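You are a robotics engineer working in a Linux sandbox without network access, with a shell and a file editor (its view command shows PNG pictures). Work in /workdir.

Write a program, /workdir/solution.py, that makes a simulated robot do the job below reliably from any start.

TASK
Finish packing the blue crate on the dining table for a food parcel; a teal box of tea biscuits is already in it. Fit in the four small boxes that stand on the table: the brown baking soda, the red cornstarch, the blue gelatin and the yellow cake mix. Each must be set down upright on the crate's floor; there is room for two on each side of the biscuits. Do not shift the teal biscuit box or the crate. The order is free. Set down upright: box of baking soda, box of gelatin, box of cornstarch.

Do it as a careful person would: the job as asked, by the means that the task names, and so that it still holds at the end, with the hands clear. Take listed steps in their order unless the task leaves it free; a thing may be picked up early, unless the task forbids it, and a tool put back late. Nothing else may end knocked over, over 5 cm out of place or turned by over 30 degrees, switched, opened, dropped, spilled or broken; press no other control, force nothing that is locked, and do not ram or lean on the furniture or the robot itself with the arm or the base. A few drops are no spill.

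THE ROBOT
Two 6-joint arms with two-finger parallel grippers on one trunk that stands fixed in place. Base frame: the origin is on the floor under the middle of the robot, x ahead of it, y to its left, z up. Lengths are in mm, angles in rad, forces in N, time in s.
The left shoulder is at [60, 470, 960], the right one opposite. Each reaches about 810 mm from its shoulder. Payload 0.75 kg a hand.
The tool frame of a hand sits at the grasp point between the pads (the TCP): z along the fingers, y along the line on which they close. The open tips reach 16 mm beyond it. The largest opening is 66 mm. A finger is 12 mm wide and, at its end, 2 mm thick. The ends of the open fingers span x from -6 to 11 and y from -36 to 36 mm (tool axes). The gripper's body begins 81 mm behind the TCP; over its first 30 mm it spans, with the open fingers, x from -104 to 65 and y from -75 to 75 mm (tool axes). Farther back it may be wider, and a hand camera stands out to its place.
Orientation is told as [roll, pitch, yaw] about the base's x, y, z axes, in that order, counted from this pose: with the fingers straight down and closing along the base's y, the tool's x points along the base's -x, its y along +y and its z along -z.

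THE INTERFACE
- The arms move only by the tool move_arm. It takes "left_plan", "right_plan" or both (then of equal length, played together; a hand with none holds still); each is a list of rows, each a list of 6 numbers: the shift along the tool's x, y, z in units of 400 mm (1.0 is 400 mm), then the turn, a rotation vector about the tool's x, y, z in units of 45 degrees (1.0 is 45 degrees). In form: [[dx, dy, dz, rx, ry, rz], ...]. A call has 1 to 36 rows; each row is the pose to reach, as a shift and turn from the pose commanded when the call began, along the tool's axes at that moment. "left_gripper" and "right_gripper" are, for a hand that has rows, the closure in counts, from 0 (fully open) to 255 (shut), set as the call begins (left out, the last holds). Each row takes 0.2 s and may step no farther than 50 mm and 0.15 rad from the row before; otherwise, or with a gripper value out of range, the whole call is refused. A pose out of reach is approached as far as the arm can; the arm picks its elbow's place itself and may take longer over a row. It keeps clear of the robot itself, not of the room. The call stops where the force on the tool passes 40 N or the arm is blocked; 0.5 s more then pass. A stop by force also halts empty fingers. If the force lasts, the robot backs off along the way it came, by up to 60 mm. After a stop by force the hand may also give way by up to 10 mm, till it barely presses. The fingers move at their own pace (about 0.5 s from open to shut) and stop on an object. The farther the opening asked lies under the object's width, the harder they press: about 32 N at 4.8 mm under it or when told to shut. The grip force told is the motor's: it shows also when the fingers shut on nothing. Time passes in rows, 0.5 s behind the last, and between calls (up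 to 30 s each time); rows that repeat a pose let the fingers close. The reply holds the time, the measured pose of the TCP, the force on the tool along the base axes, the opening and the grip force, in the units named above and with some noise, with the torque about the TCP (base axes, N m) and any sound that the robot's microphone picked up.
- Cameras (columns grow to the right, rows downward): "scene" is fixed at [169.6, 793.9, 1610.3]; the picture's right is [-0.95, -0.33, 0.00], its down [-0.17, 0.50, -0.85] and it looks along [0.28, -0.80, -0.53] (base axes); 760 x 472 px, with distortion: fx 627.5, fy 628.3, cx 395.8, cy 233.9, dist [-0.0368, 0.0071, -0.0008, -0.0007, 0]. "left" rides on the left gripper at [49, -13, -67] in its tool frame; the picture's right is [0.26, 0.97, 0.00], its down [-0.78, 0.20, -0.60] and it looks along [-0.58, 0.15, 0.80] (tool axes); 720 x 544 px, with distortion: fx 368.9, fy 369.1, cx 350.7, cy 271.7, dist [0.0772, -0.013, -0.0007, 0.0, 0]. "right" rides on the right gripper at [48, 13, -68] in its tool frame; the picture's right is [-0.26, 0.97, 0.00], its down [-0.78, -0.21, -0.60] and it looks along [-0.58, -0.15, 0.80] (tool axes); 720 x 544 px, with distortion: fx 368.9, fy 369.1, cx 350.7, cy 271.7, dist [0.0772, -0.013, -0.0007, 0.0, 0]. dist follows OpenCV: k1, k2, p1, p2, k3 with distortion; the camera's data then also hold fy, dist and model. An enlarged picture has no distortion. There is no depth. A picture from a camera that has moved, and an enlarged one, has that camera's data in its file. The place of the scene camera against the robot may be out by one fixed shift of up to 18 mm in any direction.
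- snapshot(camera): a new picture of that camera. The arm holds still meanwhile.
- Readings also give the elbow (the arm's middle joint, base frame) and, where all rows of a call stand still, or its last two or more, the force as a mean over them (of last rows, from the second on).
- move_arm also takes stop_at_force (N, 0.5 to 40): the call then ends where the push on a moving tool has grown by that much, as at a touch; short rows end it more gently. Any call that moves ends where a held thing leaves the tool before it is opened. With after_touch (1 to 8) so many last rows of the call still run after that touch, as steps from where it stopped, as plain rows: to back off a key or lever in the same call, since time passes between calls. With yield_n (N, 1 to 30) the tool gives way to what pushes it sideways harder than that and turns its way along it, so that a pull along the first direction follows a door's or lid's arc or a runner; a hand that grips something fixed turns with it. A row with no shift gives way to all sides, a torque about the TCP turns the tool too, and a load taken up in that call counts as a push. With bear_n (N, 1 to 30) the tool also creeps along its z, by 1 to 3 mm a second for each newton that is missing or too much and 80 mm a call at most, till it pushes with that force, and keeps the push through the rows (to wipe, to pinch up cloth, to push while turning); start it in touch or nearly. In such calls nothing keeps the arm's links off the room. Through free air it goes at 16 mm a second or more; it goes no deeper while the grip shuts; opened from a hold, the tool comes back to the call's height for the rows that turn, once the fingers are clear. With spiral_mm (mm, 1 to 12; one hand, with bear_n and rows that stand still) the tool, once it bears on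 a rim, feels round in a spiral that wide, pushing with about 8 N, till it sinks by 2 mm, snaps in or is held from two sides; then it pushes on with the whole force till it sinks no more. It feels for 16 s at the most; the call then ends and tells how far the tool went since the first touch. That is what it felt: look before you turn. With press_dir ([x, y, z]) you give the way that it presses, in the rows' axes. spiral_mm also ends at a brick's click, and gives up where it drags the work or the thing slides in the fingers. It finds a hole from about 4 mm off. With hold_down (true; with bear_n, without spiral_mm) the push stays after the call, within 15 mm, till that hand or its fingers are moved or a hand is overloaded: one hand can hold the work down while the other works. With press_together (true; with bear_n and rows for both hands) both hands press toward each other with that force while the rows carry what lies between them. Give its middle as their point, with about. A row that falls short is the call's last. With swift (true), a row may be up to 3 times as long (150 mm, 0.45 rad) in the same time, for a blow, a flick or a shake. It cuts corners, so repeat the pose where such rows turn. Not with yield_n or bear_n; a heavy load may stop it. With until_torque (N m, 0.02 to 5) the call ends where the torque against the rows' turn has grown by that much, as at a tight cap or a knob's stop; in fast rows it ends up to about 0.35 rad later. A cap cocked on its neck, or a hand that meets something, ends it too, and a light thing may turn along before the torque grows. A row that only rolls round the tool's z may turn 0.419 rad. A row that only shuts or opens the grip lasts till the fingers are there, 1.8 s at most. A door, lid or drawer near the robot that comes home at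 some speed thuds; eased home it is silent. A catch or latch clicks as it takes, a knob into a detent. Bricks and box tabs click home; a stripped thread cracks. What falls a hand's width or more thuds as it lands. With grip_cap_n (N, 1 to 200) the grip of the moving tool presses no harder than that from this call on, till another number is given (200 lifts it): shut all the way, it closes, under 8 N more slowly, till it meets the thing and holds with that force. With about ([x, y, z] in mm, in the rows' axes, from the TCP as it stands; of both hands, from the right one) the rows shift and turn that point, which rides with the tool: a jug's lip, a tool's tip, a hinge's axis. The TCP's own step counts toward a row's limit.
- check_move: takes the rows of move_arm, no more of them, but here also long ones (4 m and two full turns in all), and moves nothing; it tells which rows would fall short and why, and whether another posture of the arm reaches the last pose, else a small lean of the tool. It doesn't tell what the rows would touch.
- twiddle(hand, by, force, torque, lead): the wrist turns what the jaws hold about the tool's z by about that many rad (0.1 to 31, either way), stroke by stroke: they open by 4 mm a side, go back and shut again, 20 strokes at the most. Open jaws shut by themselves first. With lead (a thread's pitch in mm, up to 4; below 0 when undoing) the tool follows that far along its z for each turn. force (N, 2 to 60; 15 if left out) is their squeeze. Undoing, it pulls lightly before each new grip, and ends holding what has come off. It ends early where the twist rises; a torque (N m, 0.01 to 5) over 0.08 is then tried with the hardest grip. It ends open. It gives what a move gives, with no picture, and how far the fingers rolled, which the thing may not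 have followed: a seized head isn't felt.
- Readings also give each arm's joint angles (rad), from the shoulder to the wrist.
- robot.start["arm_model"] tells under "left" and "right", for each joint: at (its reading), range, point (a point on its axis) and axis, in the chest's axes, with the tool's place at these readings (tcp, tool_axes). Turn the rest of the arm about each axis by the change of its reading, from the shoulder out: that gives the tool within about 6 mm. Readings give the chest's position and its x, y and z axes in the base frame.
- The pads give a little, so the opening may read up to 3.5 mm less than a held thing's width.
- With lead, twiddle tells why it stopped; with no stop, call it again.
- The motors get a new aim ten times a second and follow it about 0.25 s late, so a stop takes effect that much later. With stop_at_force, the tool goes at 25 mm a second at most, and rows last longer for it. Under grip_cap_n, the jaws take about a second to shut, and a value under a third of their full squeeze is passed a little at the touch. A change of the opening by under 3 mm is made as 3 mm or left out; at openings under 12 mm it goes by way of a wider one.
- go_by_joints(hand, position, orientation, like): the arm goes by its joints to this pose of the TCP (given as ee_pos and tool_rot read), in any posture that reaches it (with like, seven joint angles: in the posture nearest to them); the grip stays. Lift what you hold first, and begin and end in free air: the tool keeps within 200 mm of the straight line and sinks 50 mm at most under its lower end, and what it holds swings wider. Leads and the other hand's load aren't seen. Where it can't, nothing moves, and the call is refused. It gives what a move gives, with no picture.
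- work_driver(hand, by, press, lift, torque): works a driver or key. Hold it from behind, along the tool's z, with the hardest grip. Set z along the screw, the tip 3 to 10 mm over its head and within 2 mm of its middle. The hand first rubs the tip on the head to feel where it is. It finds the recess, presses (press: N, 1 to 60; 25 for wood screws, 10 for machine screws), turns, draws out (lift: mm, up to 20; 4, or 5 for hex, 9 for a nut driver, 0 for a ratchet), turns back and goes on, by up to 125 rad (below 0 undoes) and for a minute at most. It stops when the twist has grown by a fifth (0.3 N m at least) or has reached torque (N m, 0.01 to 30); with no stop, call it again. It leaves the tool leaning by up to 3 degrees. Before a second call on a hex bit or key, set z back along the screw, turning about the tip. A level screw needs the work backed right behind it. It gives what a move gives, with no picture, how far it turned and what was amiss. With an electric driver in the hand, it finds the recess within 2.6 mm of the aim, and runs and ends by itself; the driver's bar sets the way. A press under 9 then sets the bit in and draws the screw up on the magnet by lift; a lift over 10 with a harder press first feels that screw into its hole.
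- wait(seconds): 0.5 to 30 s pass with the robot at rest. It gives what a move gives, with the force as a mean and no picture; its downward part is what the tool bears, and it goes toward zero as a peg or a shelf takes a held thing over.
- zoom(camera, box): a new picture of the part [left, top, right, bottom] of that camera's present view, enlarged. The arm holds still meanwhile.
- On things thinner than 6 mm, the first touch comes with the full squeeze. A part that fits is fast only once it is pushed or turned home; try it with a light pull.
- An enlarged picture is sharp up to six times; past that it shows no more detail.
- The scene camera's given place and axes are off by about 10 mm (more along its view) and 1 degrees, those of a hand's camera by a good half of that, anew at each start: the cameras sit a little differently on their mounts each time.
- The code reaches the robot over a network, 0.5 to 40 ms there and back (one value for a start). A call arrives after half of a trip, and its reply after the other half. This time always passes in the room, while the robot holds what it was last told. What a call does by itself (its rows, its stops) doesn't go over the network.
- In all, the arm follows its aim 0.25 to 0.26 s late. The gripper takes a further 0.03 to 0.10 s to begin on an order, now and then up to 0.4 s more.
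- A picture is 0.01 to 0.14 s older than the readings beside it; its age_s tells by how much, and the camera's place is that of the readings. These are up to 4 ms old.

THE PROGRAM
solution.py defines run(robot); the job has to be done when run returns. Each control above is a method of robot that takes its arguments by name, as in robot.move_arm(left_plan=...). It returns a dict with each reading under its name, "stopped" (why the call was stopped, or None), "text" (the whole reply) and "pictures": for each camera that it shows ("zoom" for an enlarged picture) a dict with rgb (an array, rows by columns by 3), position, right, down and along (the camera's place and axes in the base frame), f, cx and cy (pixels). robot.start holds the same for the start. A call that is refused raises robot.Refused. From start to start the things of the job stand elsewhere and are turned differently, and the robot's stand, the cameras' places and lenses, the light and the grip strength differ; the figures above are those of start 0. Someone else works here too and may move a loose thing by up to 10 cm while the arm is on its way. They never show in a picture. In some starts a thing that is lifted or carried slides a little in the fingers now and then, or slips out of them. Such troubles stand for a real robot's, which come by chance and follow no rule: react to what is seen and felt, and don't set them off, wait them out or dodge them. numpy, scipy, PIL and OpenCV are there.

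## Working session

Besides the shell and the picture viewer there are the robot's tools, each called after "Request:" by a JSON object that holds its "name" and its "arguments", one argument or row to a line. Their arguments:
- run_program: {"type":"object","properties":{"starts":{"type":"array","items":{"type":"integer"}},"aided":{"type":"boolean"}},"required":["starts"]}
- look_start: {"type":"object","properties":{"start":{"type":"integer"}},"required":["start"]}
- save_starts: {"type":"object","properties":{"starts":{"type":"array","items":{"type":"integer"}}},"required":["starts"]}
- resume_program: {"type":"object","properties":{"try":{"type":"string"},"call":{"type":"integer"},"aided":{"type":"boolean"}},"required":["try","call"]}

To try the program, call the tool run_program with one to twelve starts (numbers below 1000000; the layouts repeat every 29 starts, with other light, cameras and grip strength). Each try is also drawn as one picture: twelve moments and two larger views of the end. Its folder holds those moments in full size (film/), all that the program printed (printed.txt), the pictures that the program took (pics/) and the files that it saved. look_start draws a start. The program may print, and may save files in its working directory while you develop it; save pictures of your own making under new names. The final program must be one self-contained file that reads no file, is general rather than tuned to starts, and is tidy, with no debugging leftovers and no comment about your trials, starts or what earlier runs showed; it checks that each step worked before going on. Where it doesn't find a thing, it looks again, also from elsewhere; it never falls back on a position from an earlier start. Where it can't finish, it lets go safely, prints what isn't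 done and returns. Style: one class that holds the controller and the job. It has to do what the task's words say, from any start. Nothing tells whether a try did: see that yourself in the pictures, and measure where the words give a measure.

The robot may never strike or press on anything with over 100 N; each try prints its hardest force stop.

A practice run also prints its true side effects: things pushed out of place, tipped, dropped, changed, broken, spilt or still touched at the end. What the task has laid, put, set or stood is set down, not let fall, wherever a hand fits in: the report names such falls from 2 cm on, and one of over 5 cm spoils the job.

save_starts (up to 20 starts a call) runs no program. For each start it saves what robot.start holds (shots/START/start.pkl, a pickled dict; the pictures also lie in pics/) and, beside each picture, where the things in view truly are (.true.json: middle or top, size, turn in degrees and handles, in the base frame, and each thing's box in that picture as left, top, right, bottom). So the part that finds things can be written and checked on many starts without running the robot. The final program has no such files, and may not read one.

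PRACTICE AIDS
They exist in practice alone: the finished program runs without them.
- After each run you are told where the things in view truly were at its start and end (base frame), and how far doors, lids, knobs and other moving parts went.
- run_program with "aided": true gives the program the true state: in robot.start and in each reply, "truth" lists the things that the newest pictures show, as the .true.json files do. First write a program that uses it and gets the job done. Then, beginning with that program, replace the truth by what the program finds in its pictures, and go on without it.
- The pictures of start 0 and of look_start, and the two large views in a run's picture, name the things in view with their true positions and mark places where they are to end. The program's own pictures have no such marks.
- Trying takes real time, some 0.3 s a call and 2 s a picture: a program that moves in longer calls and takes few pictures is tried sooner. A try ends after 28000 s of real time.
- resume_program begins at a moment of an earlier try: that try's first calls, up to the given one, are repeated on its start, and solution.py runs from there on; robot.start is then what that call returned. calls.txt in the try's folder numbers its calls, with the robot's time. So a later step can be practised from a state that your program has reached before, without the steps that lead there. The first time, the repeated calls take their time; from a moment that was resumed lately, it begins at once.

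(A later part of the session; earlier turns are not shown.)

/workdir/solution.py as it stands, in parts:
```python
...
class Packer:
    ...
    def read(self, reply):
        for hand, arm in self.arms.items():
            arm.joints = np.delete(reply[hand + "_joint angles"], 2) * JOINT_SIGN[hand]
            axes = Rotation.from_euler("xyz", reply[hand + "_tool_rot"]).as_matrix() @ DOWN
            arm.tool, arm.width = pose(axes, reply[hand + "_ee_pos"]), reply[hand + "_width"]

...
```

Request:
{"name": "run_program", "arguments": {
  "starts": [126,127,128,129,130,131,132,133,134,135,136,137],
  "aided": false
}}

```text
start 126: the program ran to its end; ended at 304 s after 180 calls; force stops 0; side effects: none; picture: runs/025_start126/film.png
truly, at the start (base frame, mm): box of baking soda middle [650.0, -270.0, 825.0], turned 0.0 degrees; recycling crate middle [580.0, -50.0, 805.0], turned 0.0 degrees; box of gelatin middle [686.0, 168.0, 825.0], turned -53.0 degrees; box of cornstarch middle [500.0, -270.0, 825.0], turned 0.0 degrees; box of cake mix middle [561.0, 262.0, 825.0], turned 143.0 degrees; box of tea biscuits middle [580.0, -50.0, 794.0], turned 90.0 degrees
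truly, at the end (base frame, mm): box of baking soda middle [654.0, -107.0, 829.0], turned 0.0 degrees; recycling crate middle [580.0, -50.0, 805.0], turned 0.0 degrees; box of gelatin middle [505.0, 9.0, 829.0], turned 0.0 degrees; box of cornstarch middle [655.0, -13.0, 829.0], turned 59.0 degrees; box of cake mix middle [506.0, -88.0, 829.0], turned 120.0 degrees
truly, parts that move: near table leaf slides from 0 (shut) to 300 (open) mm: 0 at the start, 0 to 0 on the way, 0 at the end; far table leaf slides from 0 (shut) to 300 (open) mm: 0 at the start, 0 to 0 on the way, 0 at the end
All four boxes stand upright in the crate.

start 127: the program ran to its end; ended at 336 s after 204 calls; force stops 0; side effects: none; picture: runs/025_start127/film.png
truly, at the start (base frame, mm): box of baking soda middle [719.0, -209.0, 825.0], turned 178.0 degrees; recycling crate middle [580.0, -50.0, 805.0], turned 0.0 degrees; box of gelatin middle [637.0, 113.0, 825.0], turned -100.0 degrees; box of cornstarch middle [500.0, -270.0, 825.0], turned 0.0 degrees; box of cake mix middle [517.0, 246.0, 825.0], turned 50.0 degrees; box of tea biscuits middle [580.0, -50.0, 794.0], turned 90.0 degrees
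truly, at the end (base frame, mm): box of baking soda middle [654.0, -13.0, 829.0], turned -121.0 degrees; recycling crate middle [580.0, -50.0, 805.0], turned 0.0 degrees; box of gelatin middle [506.0, 9.0, 829.0], turned 0.0 degrees; box of cornstarch middle [654.0, -109.0, 829.0], turned 0.0 degrees; box of cake mix middle [509.0, -89.0, 829.0], turned -60.0 degrees
truly, parts that move: near table leaf slides from 0 (shut) to 300 (open) mm: 0 at the start, 0 to 0 on the way, 0 at the end; far table leaf slides from 0 (shut) to 300 (open) mm: 0 at the start, 0 to 0 on the way, 0 at the end
All four boxes stand upright in the crate.

start 128: the program ran to its end; ended at 419 s after 244 calls; force stops 0; side effects: none; picture: runs/025_start128/film.png
truly, at the start (base frame, mm): box of baking soda middle [695.0, -345.0, 825.0], turned -161.0 degrees; recycling crate middle [530.0, -100.0, 805.0], turned 0.0 degrees; box of gelatin middle [600.0, 120.0, 825.0], turned 0.0 degrees; box of cornstarch middle [398.0, -262.0, 825.0], turned 106.0 degrees; box of cake mix middle [450.0, 120.0, 825.0], turned 0.0 degrees; box of tea biscuits middle [530.0, -100.0, 794.0], turned 90.0 degrees
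truly, at the end (base frame, mm): box of baking soda middle [604.0, -138.0, 829.0], turned -120.0 degrees; recycling crate middle [530.0, -100.0, 805.0], turned 0.0 degrees; box of gelatin middle [454.0, -40.0, 829.0], turned 0.0 degrees; box of cornstarch middle [605.0, -49.0, 829.0], turned 0.0 degrees; box of cake mix middle [456.0, -138.0, 829.0], turned -60.0 degrees; box of tea biscuits middle [530.0, -100.0, 794.0], turned 90.0 degrees
truly, parts that move: near table leaf slides from 0 (shut) to 300 (open) mm: 0 at the start, 0 to 0 on the way, 0 at the end
Setback: the cornstarch is held too high.
Setback: the gelatin is held too high.
All four boxes stand upright in the crate.

start 129: the program ran to its end; ended at 351 s after 222 calls; force stops 0; side effects: none; picture: runs/025_start129/film.png
truly, at the start (base frame, mm): box of baking soda middle [586.0, -280.0, 825.0], turned 1.0 degrees; recycling crate middle [580.0, 50.0, 805.0], turned 0.0 degrees; box of gelatin middle [693.0, 226.0, 825.0], turned -77.0 degrees; box of cornstarch middle [436.0, -148.0, 825.0], turned 82.0 degrees; box of cake mix middle [497.0, 232.0, 825.0], turned 87.0 degrees; box of tea biscuits middle [580.0, 50.0, 794.0], turned 90.0 degrees
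truly, at the end (base frame, mm): box of baking soda middle [507.0, -10.0, 829.0], turned 0.0 degrees; recycling crate middle [580.0, 50.0, 805.0], turned 0.0 degrees; box of gelatin middle [652.0, 108.0, 829.0], turned 1.0 degrees; box of cornstarch middle [506.0, 88.0, 829.0], turned 60.0 degrees; box of cake mix middle [655.0, 12.0, 829.0], turned 120.0 degrees
truly, parts that move: far table leaf slides from 0 (shut) to 300 (open) mm: 0 at the start, 0 to 0 on the way, 0 at the end; near table leaf slides from 0 (shut) to 300 (open) mm: 0 at the start, 0 to 0 on the way, 0 at the end
Setback: the gelatin is held too high.
All four boxes stand upright in the crate.

start 130: the program ran to its end; ended at 394 s after 235 calls; force stops 0; side effects: none; picture: runs/025_start130/film.png
truly, at the start (base frame, mm): box of baking soda middle [698.0, -317.0, 825.0], turned 0.0 degrees; recycling crate middle [580.0, -100.0, 805.0], turned 0.0 degrees; box of gelatin middle [685.0, 189.0, 825.0], turned -173.0 degrees; box of cornstarch middle [523.0, -299.0, 825.0], turned -175.0 degrees; box of cake mix middle [534.0, 121.0, 825.0], turned -99.0 degrees
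truly, at the end (base frame, mm): box of baking soda middle [507.0, -150.0, 829.0], turned 0.0 degrees; recycling crate middle [580.0, -100.0, 805.0], turned 0.0 degrees; box of gelatin middle [507.0, -62.0, 829.0], turned 121.0 degrees; box of cornstarch middle [654.0, -160.0, 829.0], turned 179.0 degrees; box of cake mix middle [655.0, -64.0, 829.0], turned 59.0 degrees
truly, parts that move: far table leaf slides from 0 (shut) to 300 (open) mm: 0 at the start, 0 to 0 on the way, 0 at the end; near table leaf slides from 0 (shut) to 300 (open) mm: 0 at the start, 0 to 0 on the way, 0 at the end
All four boxes stand upright in the crate.

start 131: the program ran to its end; ended at 274 s after 176 calls; force stops 0; side effects: none; picture: runs/025_start131/film.png
truly, at the start (base frame, mm): box of baking soda middle [696.0, -257.0, 825.0], turned -162.0 degrees; recycling crate middle [530.0, -100.0, 805.0], turned 0.0 degrees; box of gelatin middle [600.0, 120.0, 825.0], turned 0.0 degrees; box of cornstarch middle [481.0, -359.0, 825.0], turned -168.0 degrees; box of cake mix middle [501.0, 181.0, 825.0], turned -87.0 degrees; box of tea biscuits middle [530.0, -100.0, 794.0], turned 90.0 degrees
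truly, at the end (base frame, mm): box of baking soda middle [604.0, -147.0, 829.0], turned -180.0 degrees; recycling crate middle [530.0, -100.0, 805.0], turned 0.0 degrees; box of gelatin middle [600.0, -64.0, 829.0], turned -59.0 degrees; box of cornstarch middle [457.0, -150.0, 829.0], turned -180.0 degrees; box of cake mix middle [453.0, -68.0, 829.0], turned -60.0 degrees; box of tea biscuits middle [530.0, -100.0, 794.0], turned 90.0 degrees
All four boxes stand upright in the crate.

start 132: the program ran to its end; ended at 309 s after 199 calls; force stops 0; side effects: none; picture: runs/025_start132/film.png
truly, at the start (base frame, mm): box of baking soda middle [600.0, -370.0, 825.0], turned 0.0 degrees; recycling crate middle [530.0, -150.0, 805.0], turned 0.0 degrees; box of gelatin middle [558.0, 90.0, 825.0], turned 130.0 degrees; box of cornstarch middle [459.0, -419.0, 825.0], turned 98.0 degrees; box of cake mix middle [531.0, 0.0, 825.0], turned 4.0 degrees; box of tea biscuits middle [530.0, -150.0, 794.0], turned 90.0 degrees
truly, at the end (base frame, mm): box of baking soda middle [456.0, -200.0, 829.0], turned -1.0 degrees; recycling crate middle [530.0, -150.0, 805.0], turned 0.0 degrees; box of gelatin middle [456.0, -115.0, 829.0], turned 120.0 degrees; box of cornstarch middle [603.0, -187.0, 829.0], turned -121.0 degrees; box of cake mix middle [603.0, -100.0, 829.0], turned -1.0 degrees; box of tea biscuits middle [530.0, -150.0, 794.0], turned 90.0 degrees
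truly, parts that move: far table leaf slides from 0 (shut) to 300 (open) mm: 0 at the start, 0 to 0 on the way, 0 at the end
Setback: the cake mix is held too high.
All four boxes stand upright in the crate.

start 133: the program ran to its end; ended at 254 s after 170 calls; force stops 0; side effects: none; picture: runs/025_start133/film.png
truly, at the start (base frame, mm): box of baking soda middle [685.0, -327.0, 825.0], turned 174.0 degrees; recycling crate middle [530.0, -150.0, 805.0], turned 0.0 degrees; box of gelatin middle [503.0, 12.0, 825.0], turned 171.0 degrees; box of cornstarch middle [468.0, -362.0, 825.0], turned 14.0 degrees; box of cake mix middle [402.0, 75.0, 825.0], turned 92.0 degrees; box of tea biscuits middle [530.0, -150.0, 794.0], turned 90.0 degrees
truly, at the end (base frame, mm): box of baking soda middle [604.0, -186.0, 829.0], turned -121.0 degrees; recycling crate middle [530.0, -150.0, 805.0], turned 0.0 degrees; box of gelatin middle [605.0, -91.0, 829.0], turned -180.0 degrees; box of cornstarch middle [456.0, -210.0, 829.0], turned 0.0 degrees; box of cake mix middle [458.0, -132.0, 829.0], turned 120.0 degrees; box of tea biscuits middle [530.0, -150.0, 794.0], turned 90.0 degrees
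All four boxes stand upright in the crate.

start 134: the program ran to its end; ended at 414 s after 259 calls; force stops 0; side effects: none; picture: runs/025_start134/film.png
truly, at the start (base frame, mm): box of baking soda middle [732.0, -309.0, 825.0], turned -87.0 degrees; recycling crate middle [580.0, -100.0, 805.0], turned 0.0 degrees; box of gelatin middle [589.0, 252.0, 825.0], turned -171.0 degrees; box of cornstarch middle [543.0, -421.0, 825.0], turned 141.0 degrees; box of cake mix middle [500.0, 120.0, 825.0], turned 0.0 degrees; box of tea biscuits middle [580.0, -100.0, 794.0], turned 90.0 degrees
truly, at the end (base frame, mm): box of baking soda middle [504.0, -150.0, 829.0], turned -179.0 degrees; recycling crate middle [580.0, -100.0, 805.0], turned 0.0 degrees; box of gelatin middle [504.0, -64.0, 829.0], turned 120.0 degrees; box of cornstarch middle [655.0, -160.0, 829.0], turned 180.0 degrees; box of cake mix middle [654.0, -62.0, 829.0], turned 60.0 degrees
truly, parts that move: near table leaf slides from 0 (shut) to 300 (open) mm: 0 at the start, 0 to 0 on the way, 0 at the end; far table leaf slides from 0 (shut) to 300 (open) mm: 0 at the start, 0 to 0 on the way, 0 at the end
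All four boxes stand upright in the crate.

start 135: the program ran to its end; ended at 336 s after 210 calls; force stops 0; side effects: none; picture: runs/025_start135/film.png
truly, at the start (base frame, mm): box of baking soda middle [650.0, -170.0, 825.0], turned 0.0 degrees; recycling crate middle [580.0, 50.0, 805.0], turned 0.0 degrees; box of gelatin middle [679.0, 208.0, 825.0], turned 40.0 degrees; box of cornstarch middle [549.0, -228.0, 825.0], turned 53.0 degrees; box of cake mix middle [556.0, 257.0, 825.0], turned 90.0 degrees; box of tea biscuits middle [580.0, 50.0, 794.0], turned 90.0 degrees
truly, at the end (base frame, mm): box of baking soda middle [508.0, -10.0, 829.0], turned 0.0 degrees; recycling crate middle [580.0, 50.0, 805.0], turned 0.0 degrees; box of gelatin middle [658.0, 103.0, 829.0], turned -1.0 degrees; box of cornstarch middle [507.0, 85.0, 829.0], turned 59.0 degrees; box of cake mix middle [653.0, 12.0, 829.0], turned 121.0 degrees
truly, parts that move: far table leaf slides from 0 (shut) to 300 (open) mm: 0 at the start, 0 to 0 on the way, 0 at the end; near table leaf slides from 0 (shut) to 300 (open) mm: 0 at the start, 0 to 0 on the way, 0 at the end
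All four boxes stand upright in the crate.

start 136: the program ran to its end; ended at 336 s after 209 calls; force stops 0; side effects: none; picture: runs/025_start136/film.png
truly, at the start (base frame, mm): box of baking soda middle [600.0, -370.0, 825.0], turned 0.0 degrees; recycling crate middle [530.0, -150.0, 805.0], turned 0.0 degrees; box of gelatin middle [566.0, 128.0, 825.0], turned -18.0 degrees; box of cornstarch middle [428.0, -404.0, 825.0], turned 85.0 degrees; box of cake mix middle [514.0, 50.0, 825.0], turned 175.0 degrees; box of tea biscuits middle [530.0, -150.0, 794.0], turned 90.0 degrees
truly, at the end (base frame, mm): box of baking soda middle [454.0, -198.0, 829.0], turned 0.0 degrees; recycling crate middle [530.0, -150.0, 805.0], turned 0.0 degrees; box of gelatin middle [456.0, -113.0, 829.0], turned -60.0 degrees; box of cornstarch middle [602.0, -187.0, 829.0], turned 60.0 degrees; box of cake mix middle [604.0, -99.0, 829.0], turned -180.0 degrees; box of tea biscuits middle [530.0, -150.0, 794.0], turned 90.0 degrees
truly, parts that move: far table leaf slides from 0 (shut) to 300 (open) mm: 0 at the start, 0 to 0 on the way, 0 at the end; near table leaf slides from 0 (shut) to 300 (open) mm: 0 at the start, 0 to 0 on the way, 0 at the end
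All four boxes stand upright in the crate.

start 137: the program ran to its end; ended at 298 s after 180 calls; force stops 0; side effects: none; picture: runs/025_start137/film.png
truly, at the start (base frame, mm): box of baking soda middle [599.0, -276.0, 825.0], turned 3.0 degrees; recycling crate middle [530.0, -100.0, 805.0], turned 0.0 degrees; box of gelatin middle [569.0, 221.0, 825.0], turned -85.0 degrees; box of cornstarch middle [476.0, -305.0, 825.0], turned 45.0 degrees; box of cake mix middle [476.0, 129.0, 825.0], turned 180.0 degrees; box of tea biscuits middle [530.0, -100.0, 794.0], turned 90.0 degrees
truly, at the end (base frame, mm): box of baking soda middle [603.0, -161.0, 829.0], turned -1.0 degrees; recycling crate middle [530.0, -100.0, 805.0], turned 0.0 degrees; box of gelatin middle [456.0, -138.0, 829.0], turned -60.0 degrees; box of cornstarch middle [603.0, -64.0, 829.0], turned 60.0 degrees; box of cake mix middle [456.0, -38.0, 829.0], turned -180.0 degrees; box of tea biscuits middle [530.0, -100.0, 794.0], turned 90.0 degrees
truly, parts that move: far table leaf slides from 0 (shut) to 300 (open) mm: 0 at the start, 0 to 0 on the way, 0 at the end; near table leaf slides from 0 (shut) to 300 (open) mm: 0 at the start, 0 to 0 on the way, 0 at the end
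All four boxes stand upright in the crate.
```

Request:
{"name": "run_program", "arguments": {
  "starts": [138,139,140,141,142,143,144,145,146,147,148,149],
  "aided": false
}}

```text
start 138: the program ran to its end; ended at 274 s after 182 calls; force stops 0; side effects: none; picture: runs/026_start138/film.png
truly, at the start (base frame, mm): box of baking soda middle [618.0, -439.0, 825.0], turned -105.0 degrees; recycling crate middle [480.0, -150.0, 805.0], turned 0.0 degrees; box of gelatin middle [550.0, 70.0, 825.0], turned 0.0 degrees; box of cornstarch middle [365.0, -404.0, 825.0], turned -89.0 degrees; box of cake mix middle [414.0, 33.0, 825.0], turned 45.0 degrees; box of tea biscuits middle [480.0, -150.0, 794.0], turned 90.0 degrees
truly, at the end (base frame, mm): box of baking soda middle [558.0, -100.0, 829.0], turned 179.0 degrees; recycling crate middle [480.0, -150.0, 805.0], turned 0.0 degrees; box of gelatin middle [406.0, -114.0, 829.0], turned -59.0 degrees; box of cornstarch middle [405.0, -199.0, 829.0], turned -180.0 degrees; box of cake mix middle [555.0, -187.0, 829.0], turned 60.0 degrees; box of tea biscuits middle [480.0, -150.0, 794.0], turned 90.0 degrees
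All four boxes stand upright in the crate.

start 139: the program ran to its end; ended at 298 s after 189 calls; force stops 0; side effects: none; picture: runs/026_start139/film.png
truly, at the start (base frame, mm): box of baking soda middle [650.0, -270.0, 825.0], turned 0.0 degrees; recycling crate middle [580.0, -50.0, 805.0], turned 0.0 degrees; box of gelatin middle [680.0, 192.0, 825.0], turned -71.0 degrees; box of cornstarch middle [533.0, -276.0, 825.0], turned 90.0 degrees; box of cake mix middle [499.0, 263.0, 825.0], turned -42.0 degrees; box of tea biscuits middle [580.0, -50.0, 794.0], turned 90.0 degrees
truly, at the end (base frame, mm): box of baking soda middle [654.0, -107.0, 829.0], turned 0.0 degrees; recycling crate middle [580.0, -50.0, 805.0], turned 0.0 degrees; box of gelatin middle [504.0, 7.0, 829.0], turned 1.0 degrees; box of cornstarch middle [659.0, -12.0, 829.0], turned 59.0 degrees; box of cake mix middle [510.0, -88.0, 829.0], turned -60.0 degrees
truly, parts that move: near table leaf slides from 0 (shut) to 300 (open) mm: 0 at the start, 0 to 0 on the way, 0 at the end; far table leaf slides from 0 (shut) to 300 (open) mm: 0 at the start, 0 to 0 on the way, 0 at the end
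All four boxes stand upright in the crate.

start 140: the program ran to its end; ended at 335 s after 212 calls; force stops 0; side effects: none; picture: runs/026_start140/film.png
truly, at the start (base frame, mm): box of baking soda middle [607.0, -403.0, 825.0], turned 138.0 degrees; recycling crate middle [530.0, -150.0, 805.0], turned 0.0 degrees; box of gelatin middle [600.0, 70.0, 825.0], turned 0.0 degrees; box of cornstarch middle [439.0, -504.0, 825.0], turned -176.0 degrees; box of cake mix middle [479.0, 193.0, 825.0], turned 176.0 degrees; box of tea biscuits middle [530.0, -150.0, 794.0], turned 90.0 degrees
truly, at the end (base frame, mm): box of baking soda middle [603.0, -99.0, 829.0], turned -180.0 degrees; recycling crate middle [530.0, -150.0, 805.0], turned 0.0 degrees; box of gelatin middle [456.0, -116.0, 829.0], turned -60.0 degrees; box of cornstarch middle [458.0, -202.0, 829.0], turned 180.0 degrees; box of cake mix middle [603.0, -186.0, 829.0], turned 61.0 degrees; box of tea biscuits middle [530.0, -150.0, 794.0], turned 90.0 degrees
truly, parts that move: near table leaf slides from 0 (shut) to 300 (open) mm: 0 at the start, 0 to 0 on the way, 0 at the end
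All four boxes stand upright in the crate.

start 141: the program ran to its end; ended at 394 s after 236 calls; force stops 0; side effects: none; picture: runs/026_start141/film.png
truly, at the start (base frame, mm): box of baking soda middle [697.0, -451.0, 825.0], turned -95.0 degrees; recycling crate middle [580.0, -100.0, 805.0], turned 0.0 degrees; box of gelatin middle [658.0, 244.0, 825.0], turned 174.0 degrees; box of cornstarch middle [457.0, -410.0, 825.0], turned 102.0 degrees; box of cake mix middle [458.0, 122.0, 825.0], turned 91.0 degrees; box of tea biscuits middle [580.0, -100.0, 794.0], turned 90.0 degrees
truly, at the end (base frame, mm): box of baking soda middle [652.0, -160.0, 829.0], turned -180.0 degrees; recycling crate middle [580.0, -100.0, 805.0], turned 0.0 degrees; box of gelatin middle [505.0, -64.0, 829.0], turned 120.0 degrees; box of cornstarch middle [504.0, -152.0, 829.0], turned -180.0 degrees; box of cake mix middle [655.0, -63.0, 829.0], turned -120.0 degrees
truly, parts that move: near table leaf slides from 0 (shut) to 300 (open) mm: 0 at the start, 0 to 0 on the way, 0 at the end; far table leaf slides from 0 (shut) to 300 (open) mm: 0 at the start, 0 to 0 on the way, 0 at the end
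All four boxes stand upright in the crate.

start 142: the program ran to its end; ended at 279 s after 176 calls; force stops 0; side effects: none; picture: runs/026_start142/film.png
truly, at the start (base frame, mm): box of baking soda middle [638.0, -276.0, 825.0], turned -41.0 degrees; recycling crate middle [530.0, -50.0, 805.0], turned 0.0 degrees; box of gelatin middle [600.0, 170.0, 825.0], turned 0.0 degrees; box of cornstarch middle [513.0, -376.0, 825.0], turned -7.0 degrees; box of cake mix middle [450.0, 142.0, 825.0], turned 6.0 degrees; box of tea biscuits middle [530.0, -50.0, 794.0], turned 90.0 degrees
truly, at the end (base frame, mm): box of baking soda middle [603.0, -97.0, 829.0], turned 0.0 degrees; recycling crate middle [530.0, -50.0, 805.0], turned 0.0 degrees; box of gelatin middle [458.0, 0.0, 829.0], turned 0.0 degrees; box of cornstarch middle [457.0, -87.0, 829.0], turned 60.0 degrees; box of cake mix middle [604.0, -16.0, 829.0], turned -59.0 degrees
truly, parts that move: near table leaf slides from 0 (shut) to 300 (open) mm: 0 at the start, 0 to 0 on the way, 0 at the end
All four boxes stand upright in the crate.

start 143: the program ran to its end; ended at 405 s after 258 calls; force stops 0; side effects: none; picture: runs/026_start143/film.png
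truly, at the start (base frame, mm): box of baking soda middle [685.0, -353.0, 825.0], turned -91.0 degrees; recycling crate middle [580.0, -100.0, 805.0], turned 0.0 degrees; box of gelatin middle [563.0, 232.0, 825.0], turned 48.0 degrees; box of cornstarch middle [518.0, -304.0, 825.0], turned 1.0 degrees; box of cake mix middle [457.0, 179.0, 825.0], turned -163.0 degrees; box of tea biscuits middle [580.0, -100.0, 794.0], turned 90.0 degrees
truly, at the end (base frame, mm): box of baking soda middle [654.0, -159.0, 829.0], turned -180.0 degrees; recycling crate middle [580.0, -100.0, 805.0], turned 0.0 degrees; box of gelatin middle [506.0, -66.0, 829.0], turned -60.0 degrees; box of cornstarch middle [506.0, -150.0, 829.0], turned 0.0 degrees; box of cake mix middle [655.0, -63.0, 829.0], turned -120.0 degrees
truly, parts that move: near table leaf slides from 0 (shut) to 300 (open) mm: 0 at the start, 0 to 0 on the way, 0 at the end; far table leaf slides from 0 (shut) to 300 (open) mm: 0 at the start, 0 to 0 on the way, 0 at the end
All four boxes stand upright in the crate.

start 144: the program ran to its end; ended at 316 s after 200 calls; force stops 0; side effects: none; picture: runs/026_start144/film.png
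truly, at the start (base frame, mm): box of baking soda middle [560.0, -499.0, 825.0], turned -176.0 degrees; recycling crate middle [530.0, -150.0, 805.0], turned 0.0 degrees; box of gelatin middle [582.0, 22.0, 825.0], turned -100.0 degrees; box of cornstarch middle [450.0, -370.0, 825.0], turned 0.0 degrees; box of cake mix middle [456.0, 171.0, 825.0], turned 17.0 degrees; box of tea biscuits middle [530.0, -150.0, 794.0], turned 90.0 degrees
truly, at the end (base frame, mm): box of baking soda middle [602.0, -188.0, 829.0], turned -120.0 degrees; recycling crate middle [530.0, -150.0, 805.0], turned 0.0 degrees; box of gelatin middle [604.0, -92.0, 829.0], turned -180.0 degrees; box of cornstarch middle [455.0, -201.0, 829.0], turned 1.0 degrees; box of cake mix middle [455.0, -118.0, 829.0], turned -60.0 degrees; box of tea biscuits middle [530.0, -150.0, 794.0], turned 90.0 degrees
All four boxes stand upright in the crate.

start 145: the program ran to its end; ended at 468 s after 293 calls; force stops 4, the hardest at 40 N; side effects: none; picture: runs/026_start145/film.png
truly, at the start (base frame, mm): box of baking soda middle [757.0, -353.0, 825.0], turned -129.0 degrees; recycling crate middle [580.0, -100.0, 805.0], turned 0.0 degrees; box of gelatin middle [650.0, 120.0, 825.0], turned 0.0 degrees; box of cornstarch middle [447.0, -270.0, 825.0], turned -174.0 degrees; box of cake mix middle [493.0, 76.0, 825.0], turned -87.0 degrees; box of tea biscuits middle [580.0, -100.0, 794.0], turned 90.0 degrees
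truly, at the end (base frame, mm): box of baking soda middle [654.0, -63.0, 829.0], turned -120.0 degrees; recycling crate middle [580.0, -100.0, 805.0], turned 0.0 degrees; box of gelatin middle [508.0, -63.0, 829.0], turned -60.0 degrees; box of cornstarch middle [506.0, -147.0, 829.0], turned 180.0 degrees; box of cake mix middle [650.0, -157.0, 829.0], turned 0.0 degrees
truly, parts that move: near table leaf slides from 0 (shut) to 300 (open) mm: 0 at the start, 0 to 0 on the way, 0 at the end; far table leaf slides from 0 (shut) to 300 (open) mm: 0 at the start, 0 to 0 on the way, 0 at the end
Setback: the right arm was stopped in row 5 (right hand): the force on the tool passed its limit at 40 N (the readings are from after the stop).
All four boxes stand upright in the crate.

start 146: the program ran to its end; ended at 419 s after 253 calls; force stops 0; side effects: none; picture: runs/026_start146/film.png
truly, at the start (base frame, mm): box of baking soda middle [660.0, -422.0, 825.0], turned -172.0 degrees; recycling crate middle [580.0, -100.0, 805.0], turned 0.0 degrees; box of gelatin middle [593.0, 213.0, 825.0], turned -174.0 degrees; box of cornstarch middle [472.0, -318.0, 825.0], turned -90.0 degrees; box of cake mix middle [483.0, 165.0, 825.0], turned -167.0 degrees; box of tea biscuits middle [580.0, -100.0, 794.0], turned 90.0 degrees
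truly, at the end (base frame, mm): box of baking soda middle [508.0, -147.0, 829.0], turned 180.0 degrees; recycling crate middle [580.0, -100.0, 805.0], turned 0.0 degrees; box of gelatin middle [506.0, -66.0, 829.0], turned 119.0 degrees; box of cornstarch middle [654.0, -159.0, 829.0], turned 180.0 degrees; box of cake mix middle [655.0, -66.0, 829.0], turned -120.0 degrees
truly, parts that move: near table leaf slides from 0 (shut) to 300 (open) mm: 0 at the start, 0 to 0 on the way, 0 at the end; far table leaf slides from 0 (shut) to 300 (open) mm: 0 at the start, 0 to 0 on the way, 0 at the end
Setback: the gelatin slipped out of the fingers.
All four boxes stand upright in the crate.

start 147: the program ran to its end; ended at 342 s after 214 calls; force stops 0; side effects: none; picture: runs/026_start147/film.png
truly, at the start (base frame, mm): box of baking soda middle [452.0, -390.0, 825.0], turned 90.0 degrees; recycling crate middle [480.0, -150.0, 805.0], turned 0.0 degrees; box of gelatin middle [534.0, 96.0, 825.0], turned 164.0 degrees; box of cornstarch middle [349.0, -413.0, 825.0], turned 14.0 degrees; box of cake mix middle [400.0, 70.0, 825.0], turned 0.0 degrees; box of tea biscuits middle [480.0, -150.0, 794.0], turned 90.0 degrees; near table leaf middle [675.0, -320.0, 720.0], slid to 0.0 (shut 0.0, open 300.0)
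truly, at the end (base frame, mm): box of baking soda middle [556.0, -187.0, 829.0], turned 60.0 degrees; recycling crate middle [480.0, -150.0, 805.0], turned 0.0 degrees; box of gelatin middle [408.0, -114.0, 829.0], turned 120.0 degrees; box of cornstarch middle [404.0, -198.0, 829.0], turned 0.0 degrees; box of cake mix middle [553.0, -100.0, 829.0], turned 0.0 degrees; box of tea biscuits middle [480.0, -150.0, 794.0], turned 90.0 degrees
truly, parts that move: near table leaf slides from 0 (shut) to 300 (open) mm: 0 at the start, 0 to 0 on the way, 0 at the end
Setback: the cake mix slipped out of the fingers.
All four boxes stand upright in the crate.

start 148: the program ran to its end; ended at 278 s after 175 calls; force stops 0; side effects: none; picture: runs/026_start148/film.png
truly, at the start (base frame, mm): box of baking soda middle [556.0, -340.0, 825.0], turned -180.0 degrees; recycling crate middle [530.0, -100.0, 805.0], turned 0.0 degrees; box of gelatin middle [635.0, 216.0, 825.0], turned -76.0 degrees; box of cornstarch middle [460.0, -424.0, 825.0], turned -86.0 degrees; box of cake mix middle [503.0, 67.0, 825.0], turned 86.0 degrees; box of tea biscuits middle [530.0, -100.0, 794.0], turned 90.0 degrees
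truly, at the end (base frame, mm): box of baking soda middle [605.0, -137.0, 829.0], turned -120.0 degrees; recycling crate middle [530.0, -100.0, 805.0], turned 0.0 degrees; box of gelatin middle [457.0, -42.0, 829.0], turned 0.0 degrees; box of cornstarch middle [602.0, -49.0, 829.0], turned -179.0 degrees; box of cake mix middle [456.0, -139.0, 829.0], turned 120.0 degrees; box of tea biscuits middle [530.0, -100.0, 794.0], turned 90.0 degrees
truly, parts that move: near table leaf slides from 0 (shut) to 300 (open) mm: 0 at the start, 0 to 0 on the way, 0 at the end
All four boxes stand upright in the crate.

start 149: the program ran to its end; ended at 287 s after 179 calls; force stops 0; side effects: none; picture: runs/026_start149/film.png
truly, at the start (base frame, mm): box of baking soda middle [720.0, -262.0, 825.0], turned 6.0 degrees; recycling crate middle [530.0, 0.0, 805.0], turned 0.0 degrees; box of gelatin middle [619.0, 215.0, 825.0], turned -82.0 degrees; box of cornstarch middle [424.0, -268.0, 825.0], turned 179.0 degrees; box of cake mix middle [476.0, 176.0, 825.0], turned 13.0 degrees; box of tea biscuits middle [530.0, 0.0, 794.0], turned 90.0 degrees
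truly, at the end (base frame, mm): box of baking soda middle [602.0, -47.0, 829.0], turned 0.0 degrees; recycling crate middle [530.0, 0.0, 805.0], turned 0.0 degrees; box of gelatin middle [604.0, 35.0, 829.0], turned -60.0 degrees; box of cornstarch middle [456.0, -49.0, 829.0], turned -180.0 degrees; box of cake mix middle [455.0, 33.0, 829.0], turned -60.0 degrees
All four boxes stand upright in the crate.
```

```bash
cd /workdir && md5sum solution.py runs/026_start149/solution.py && python - <<'E'
import glob,cv2,numpy as np
ims=[]
for d in sorted(glob.glob('runs/025_*')+glob.glob('runs/026_*')):
    i=cv2.imread(sorted(glob.glob(d+'/film/*.png'))[-1])
    h=cv2.cvtColor(i,cv2.COLOR_BGR2HSV); m=((abs(h[...,0].astype(int)-104)<6)&(h[...,1]>170)&(h[...,2]>60)).astype(np.uint8)
    m=cv2.dilate(m,np.ones((9,9),np.uint8)); n,l,st,c=cv2.connectedComponentsWithStats(m); k=1+st[1:,4].argmax()
    x,y=st[k,0]+st[k,2]//2,st[k,1]+st[k,3]//2-10
    j=cv2.resize(cv2.getRectSubPix(i,(260,220),(float(x),float(y))),(325,275),interpolation=cv2.INTER_CUBIC)
    cv2.putText(j,d.split('start')[1],(5,20),0,0.7,(0,255,0),2); ims.append(j)
cv2.imwrite('/tmp/ends.png',np.vstack([np.hstack(ims[r:r+6]) for r in range(0,24,6)]))
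E
grep -c "held too high" runs/02[56]_*/printed.txt | grep -v ":0"; grep -H "slipped" runs/02[56]_*/printed.txt
```

```text
01ce1133a3e72e8a94a58cdb433b3630  solution.py
01ce1133a3e72e8a94a58cdb433b3630  runs/026_start149/solution.py
runs/025_start128/printed.txt:2
runs/025_start129/printed.txt:1
runs/025_start132/printed.txt:1
runs/026_start146/printed.txt:Setback: the gelatin slipped out of the fingers.
runs/026_start147/printed.txt:Setback: the cake mix slipped out of the fingers.
```

View /tmp/ends.png

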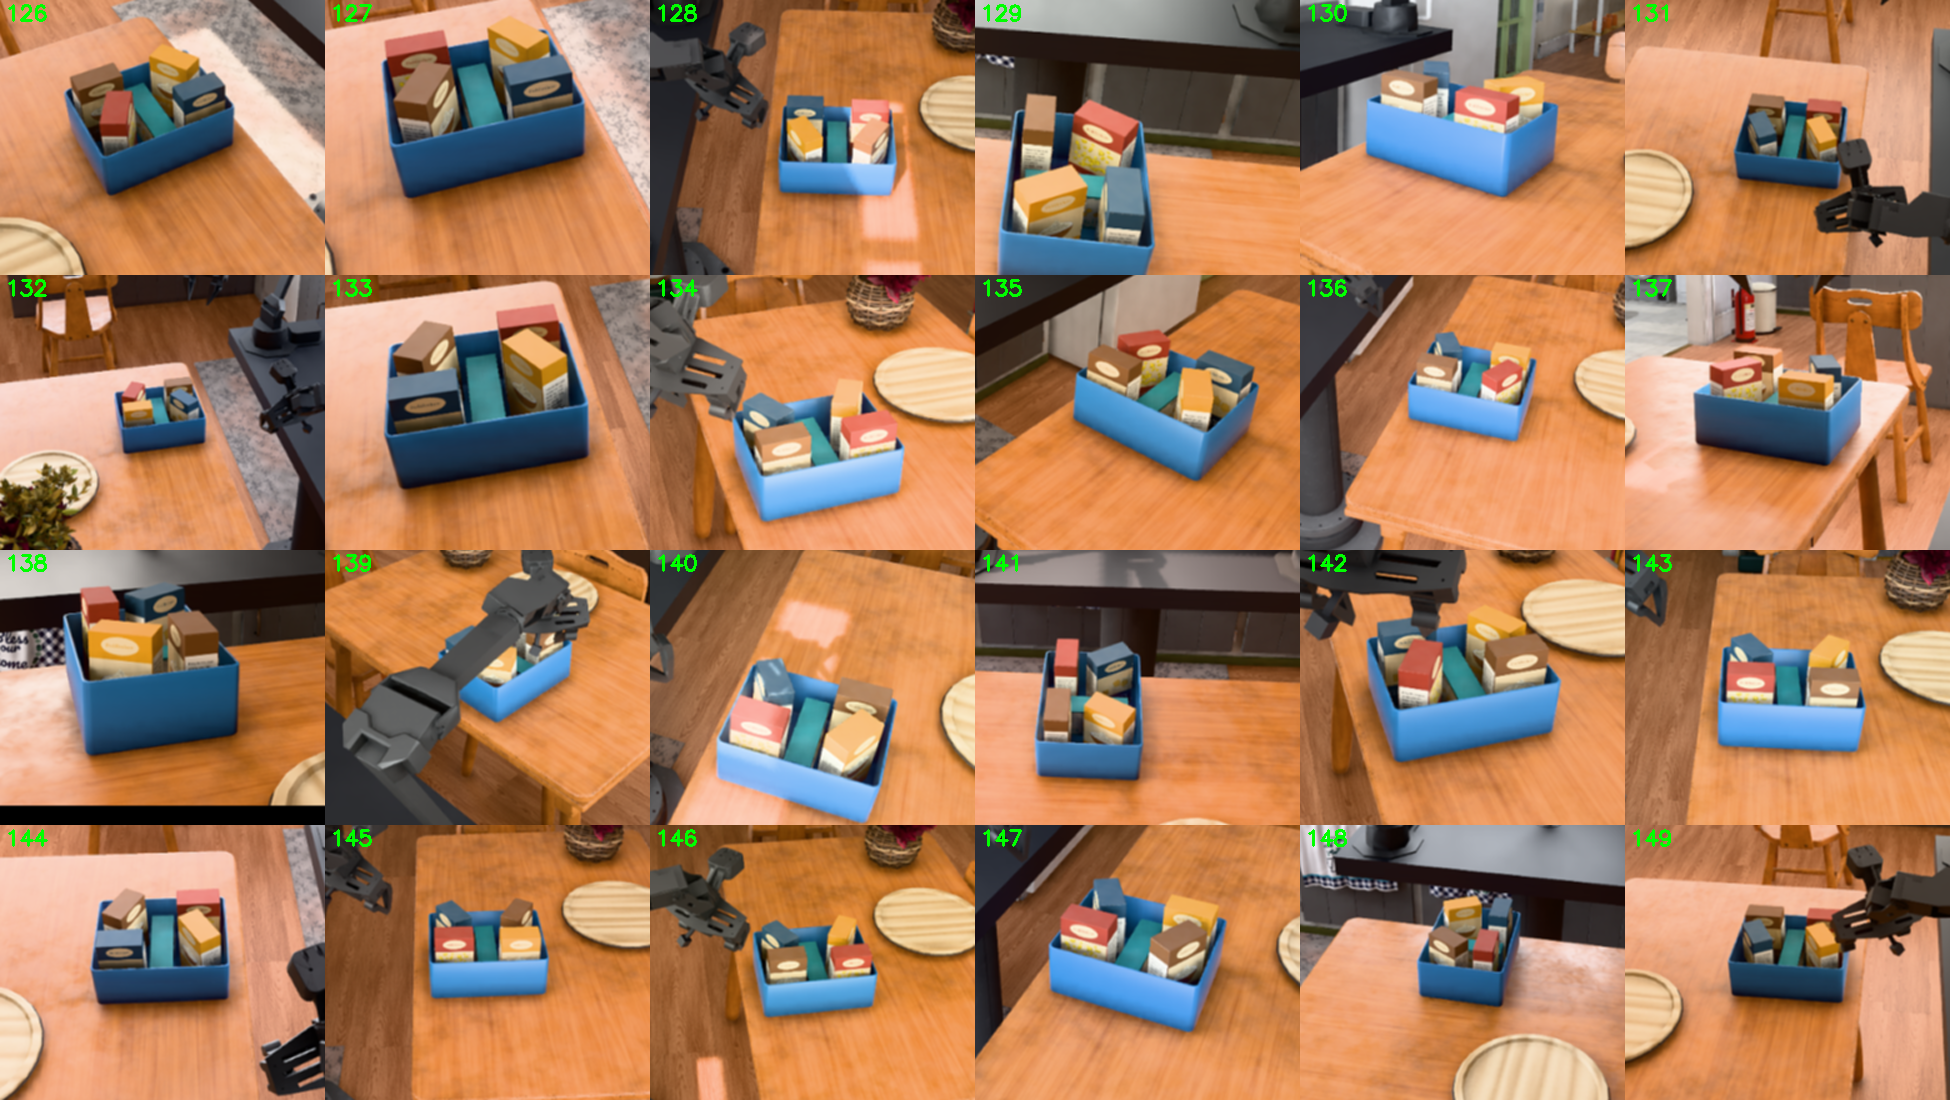

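```bash
cd /workdir && md5sum solution.py dev/solution_v6.py && wc -l solution.py && python3 -c "import ast;ast.parse(open('solution.py').read());print('parses')" && grep -nE "open\(|pickle|truth|imwrite|\.save\(" solution.py; grep -nE "^class |^def " solution.py
```

```text
01ce1133a3e72e8a94a58cdb433b3630  solution.py
01ce1133a3e72e8a94a58cdb433b3630  dev/solution_v6.py
1524 solution.py
parses
55:def turn(axis, angle):
67:def pose(rotation=np.eye(3), position=(0, 0, 0)):
74:def inverse(p):
79:def shifted(p, shift):
83:def step_pose(step):
88:def pose_step(p):
92:def carry(p, points):
97:def blend(start, end, shares):
103:def unit(v):
107:def wrap(angle, period=2 * np.pi):
111:def yaw_of(p):
115:def tilt_of(p):
119:def corners(half):
127:def edge_samples(start, end, side_a, side_b, radius=0.0, spacing=6.0):
136:def edge_model(samples):
143:def box_model(colour):
172:def crate_model():
190:def biscuit_model():
207:def finger_model(width):
219:def hsv_of(rgb):
224:def colour_match(hsv, colour):
234:def contrast(a, b):
241:def make_view(picture):
259:def project(view, points):
263:def pixel_at(image, pixels):
270:def behind_blocks(eye, points, blocks):
282:def behind_balls(eye, points, balls):
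290:def visible_edges(view, model, relative, hidden):
319:def edge_candidates(view, edges, reach, count=6):
343:def align_edges(edges, place, weight, offset, spread, starts, blur):
370:def fit_body(view, model, predicted, spread, hidden, rng):
396:def blank_out(mask, view, points):
404:def pair_scores(view, camera, unexplained, models, attitude, spots, depth):
436:def best_poses(scores, attitudes, spots, count, apart):
446:def grid(middle, reach, spacing):
475:def tool_axes(heading, lean):
480:def arm_chain(hand, joints):
491:def tool_at(hand, joints):
495:def stretch_to(hand, tool):
500:def joints_for(hand, tool):
514:def joints_along(hand, tools):
519:def strain_at(hand, joints):
525:def joint_error(hand, joints, goal):
534:def joint_lag(hand, joints, way, load):
543:def in_short_steps(hand, path, shift):
552:def joint_room(joints):
557:def hand_balls(width):
562:def arm_balls(hand, joints, width):
571:def block_distance(points, place, half):
584:def grip_pose(lean, depth):
607:def ramp(value, free, limit):
613:def lowest(tool, width=OPEN):
618:def hover_over(tool):
623:def posture_costs(hand, tools, rise):
633:def site_costs(places, holds, width, inside):
657:def ranked_transfers(scene, strength, doubts, held=None):
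745:def clear_of(hand, path, balls):
753:def swing_path(hand, start, end, balls):
764:def loaded_balls(grip):
770:def lifts_over(points, radii, blocks, margin):
780:def drag_path(hand, first, grip, end, blocks, balls):
794:def overtaxed(hand, joints, strength):
799:def carry_tracks(hand, first, last, swivel):
810:def carry_path(hand, first, grip, end, blocks, balls, strength):
854:def require(condition, trouble):
859:def doubt(x, y, z, roll, pitch, yaw, pivot=(0, 0, 0)):
866:def resting(shift, yaw):
870:def solid_blocks(name, place):
877:class Packer:
1523:def run(robot):
```

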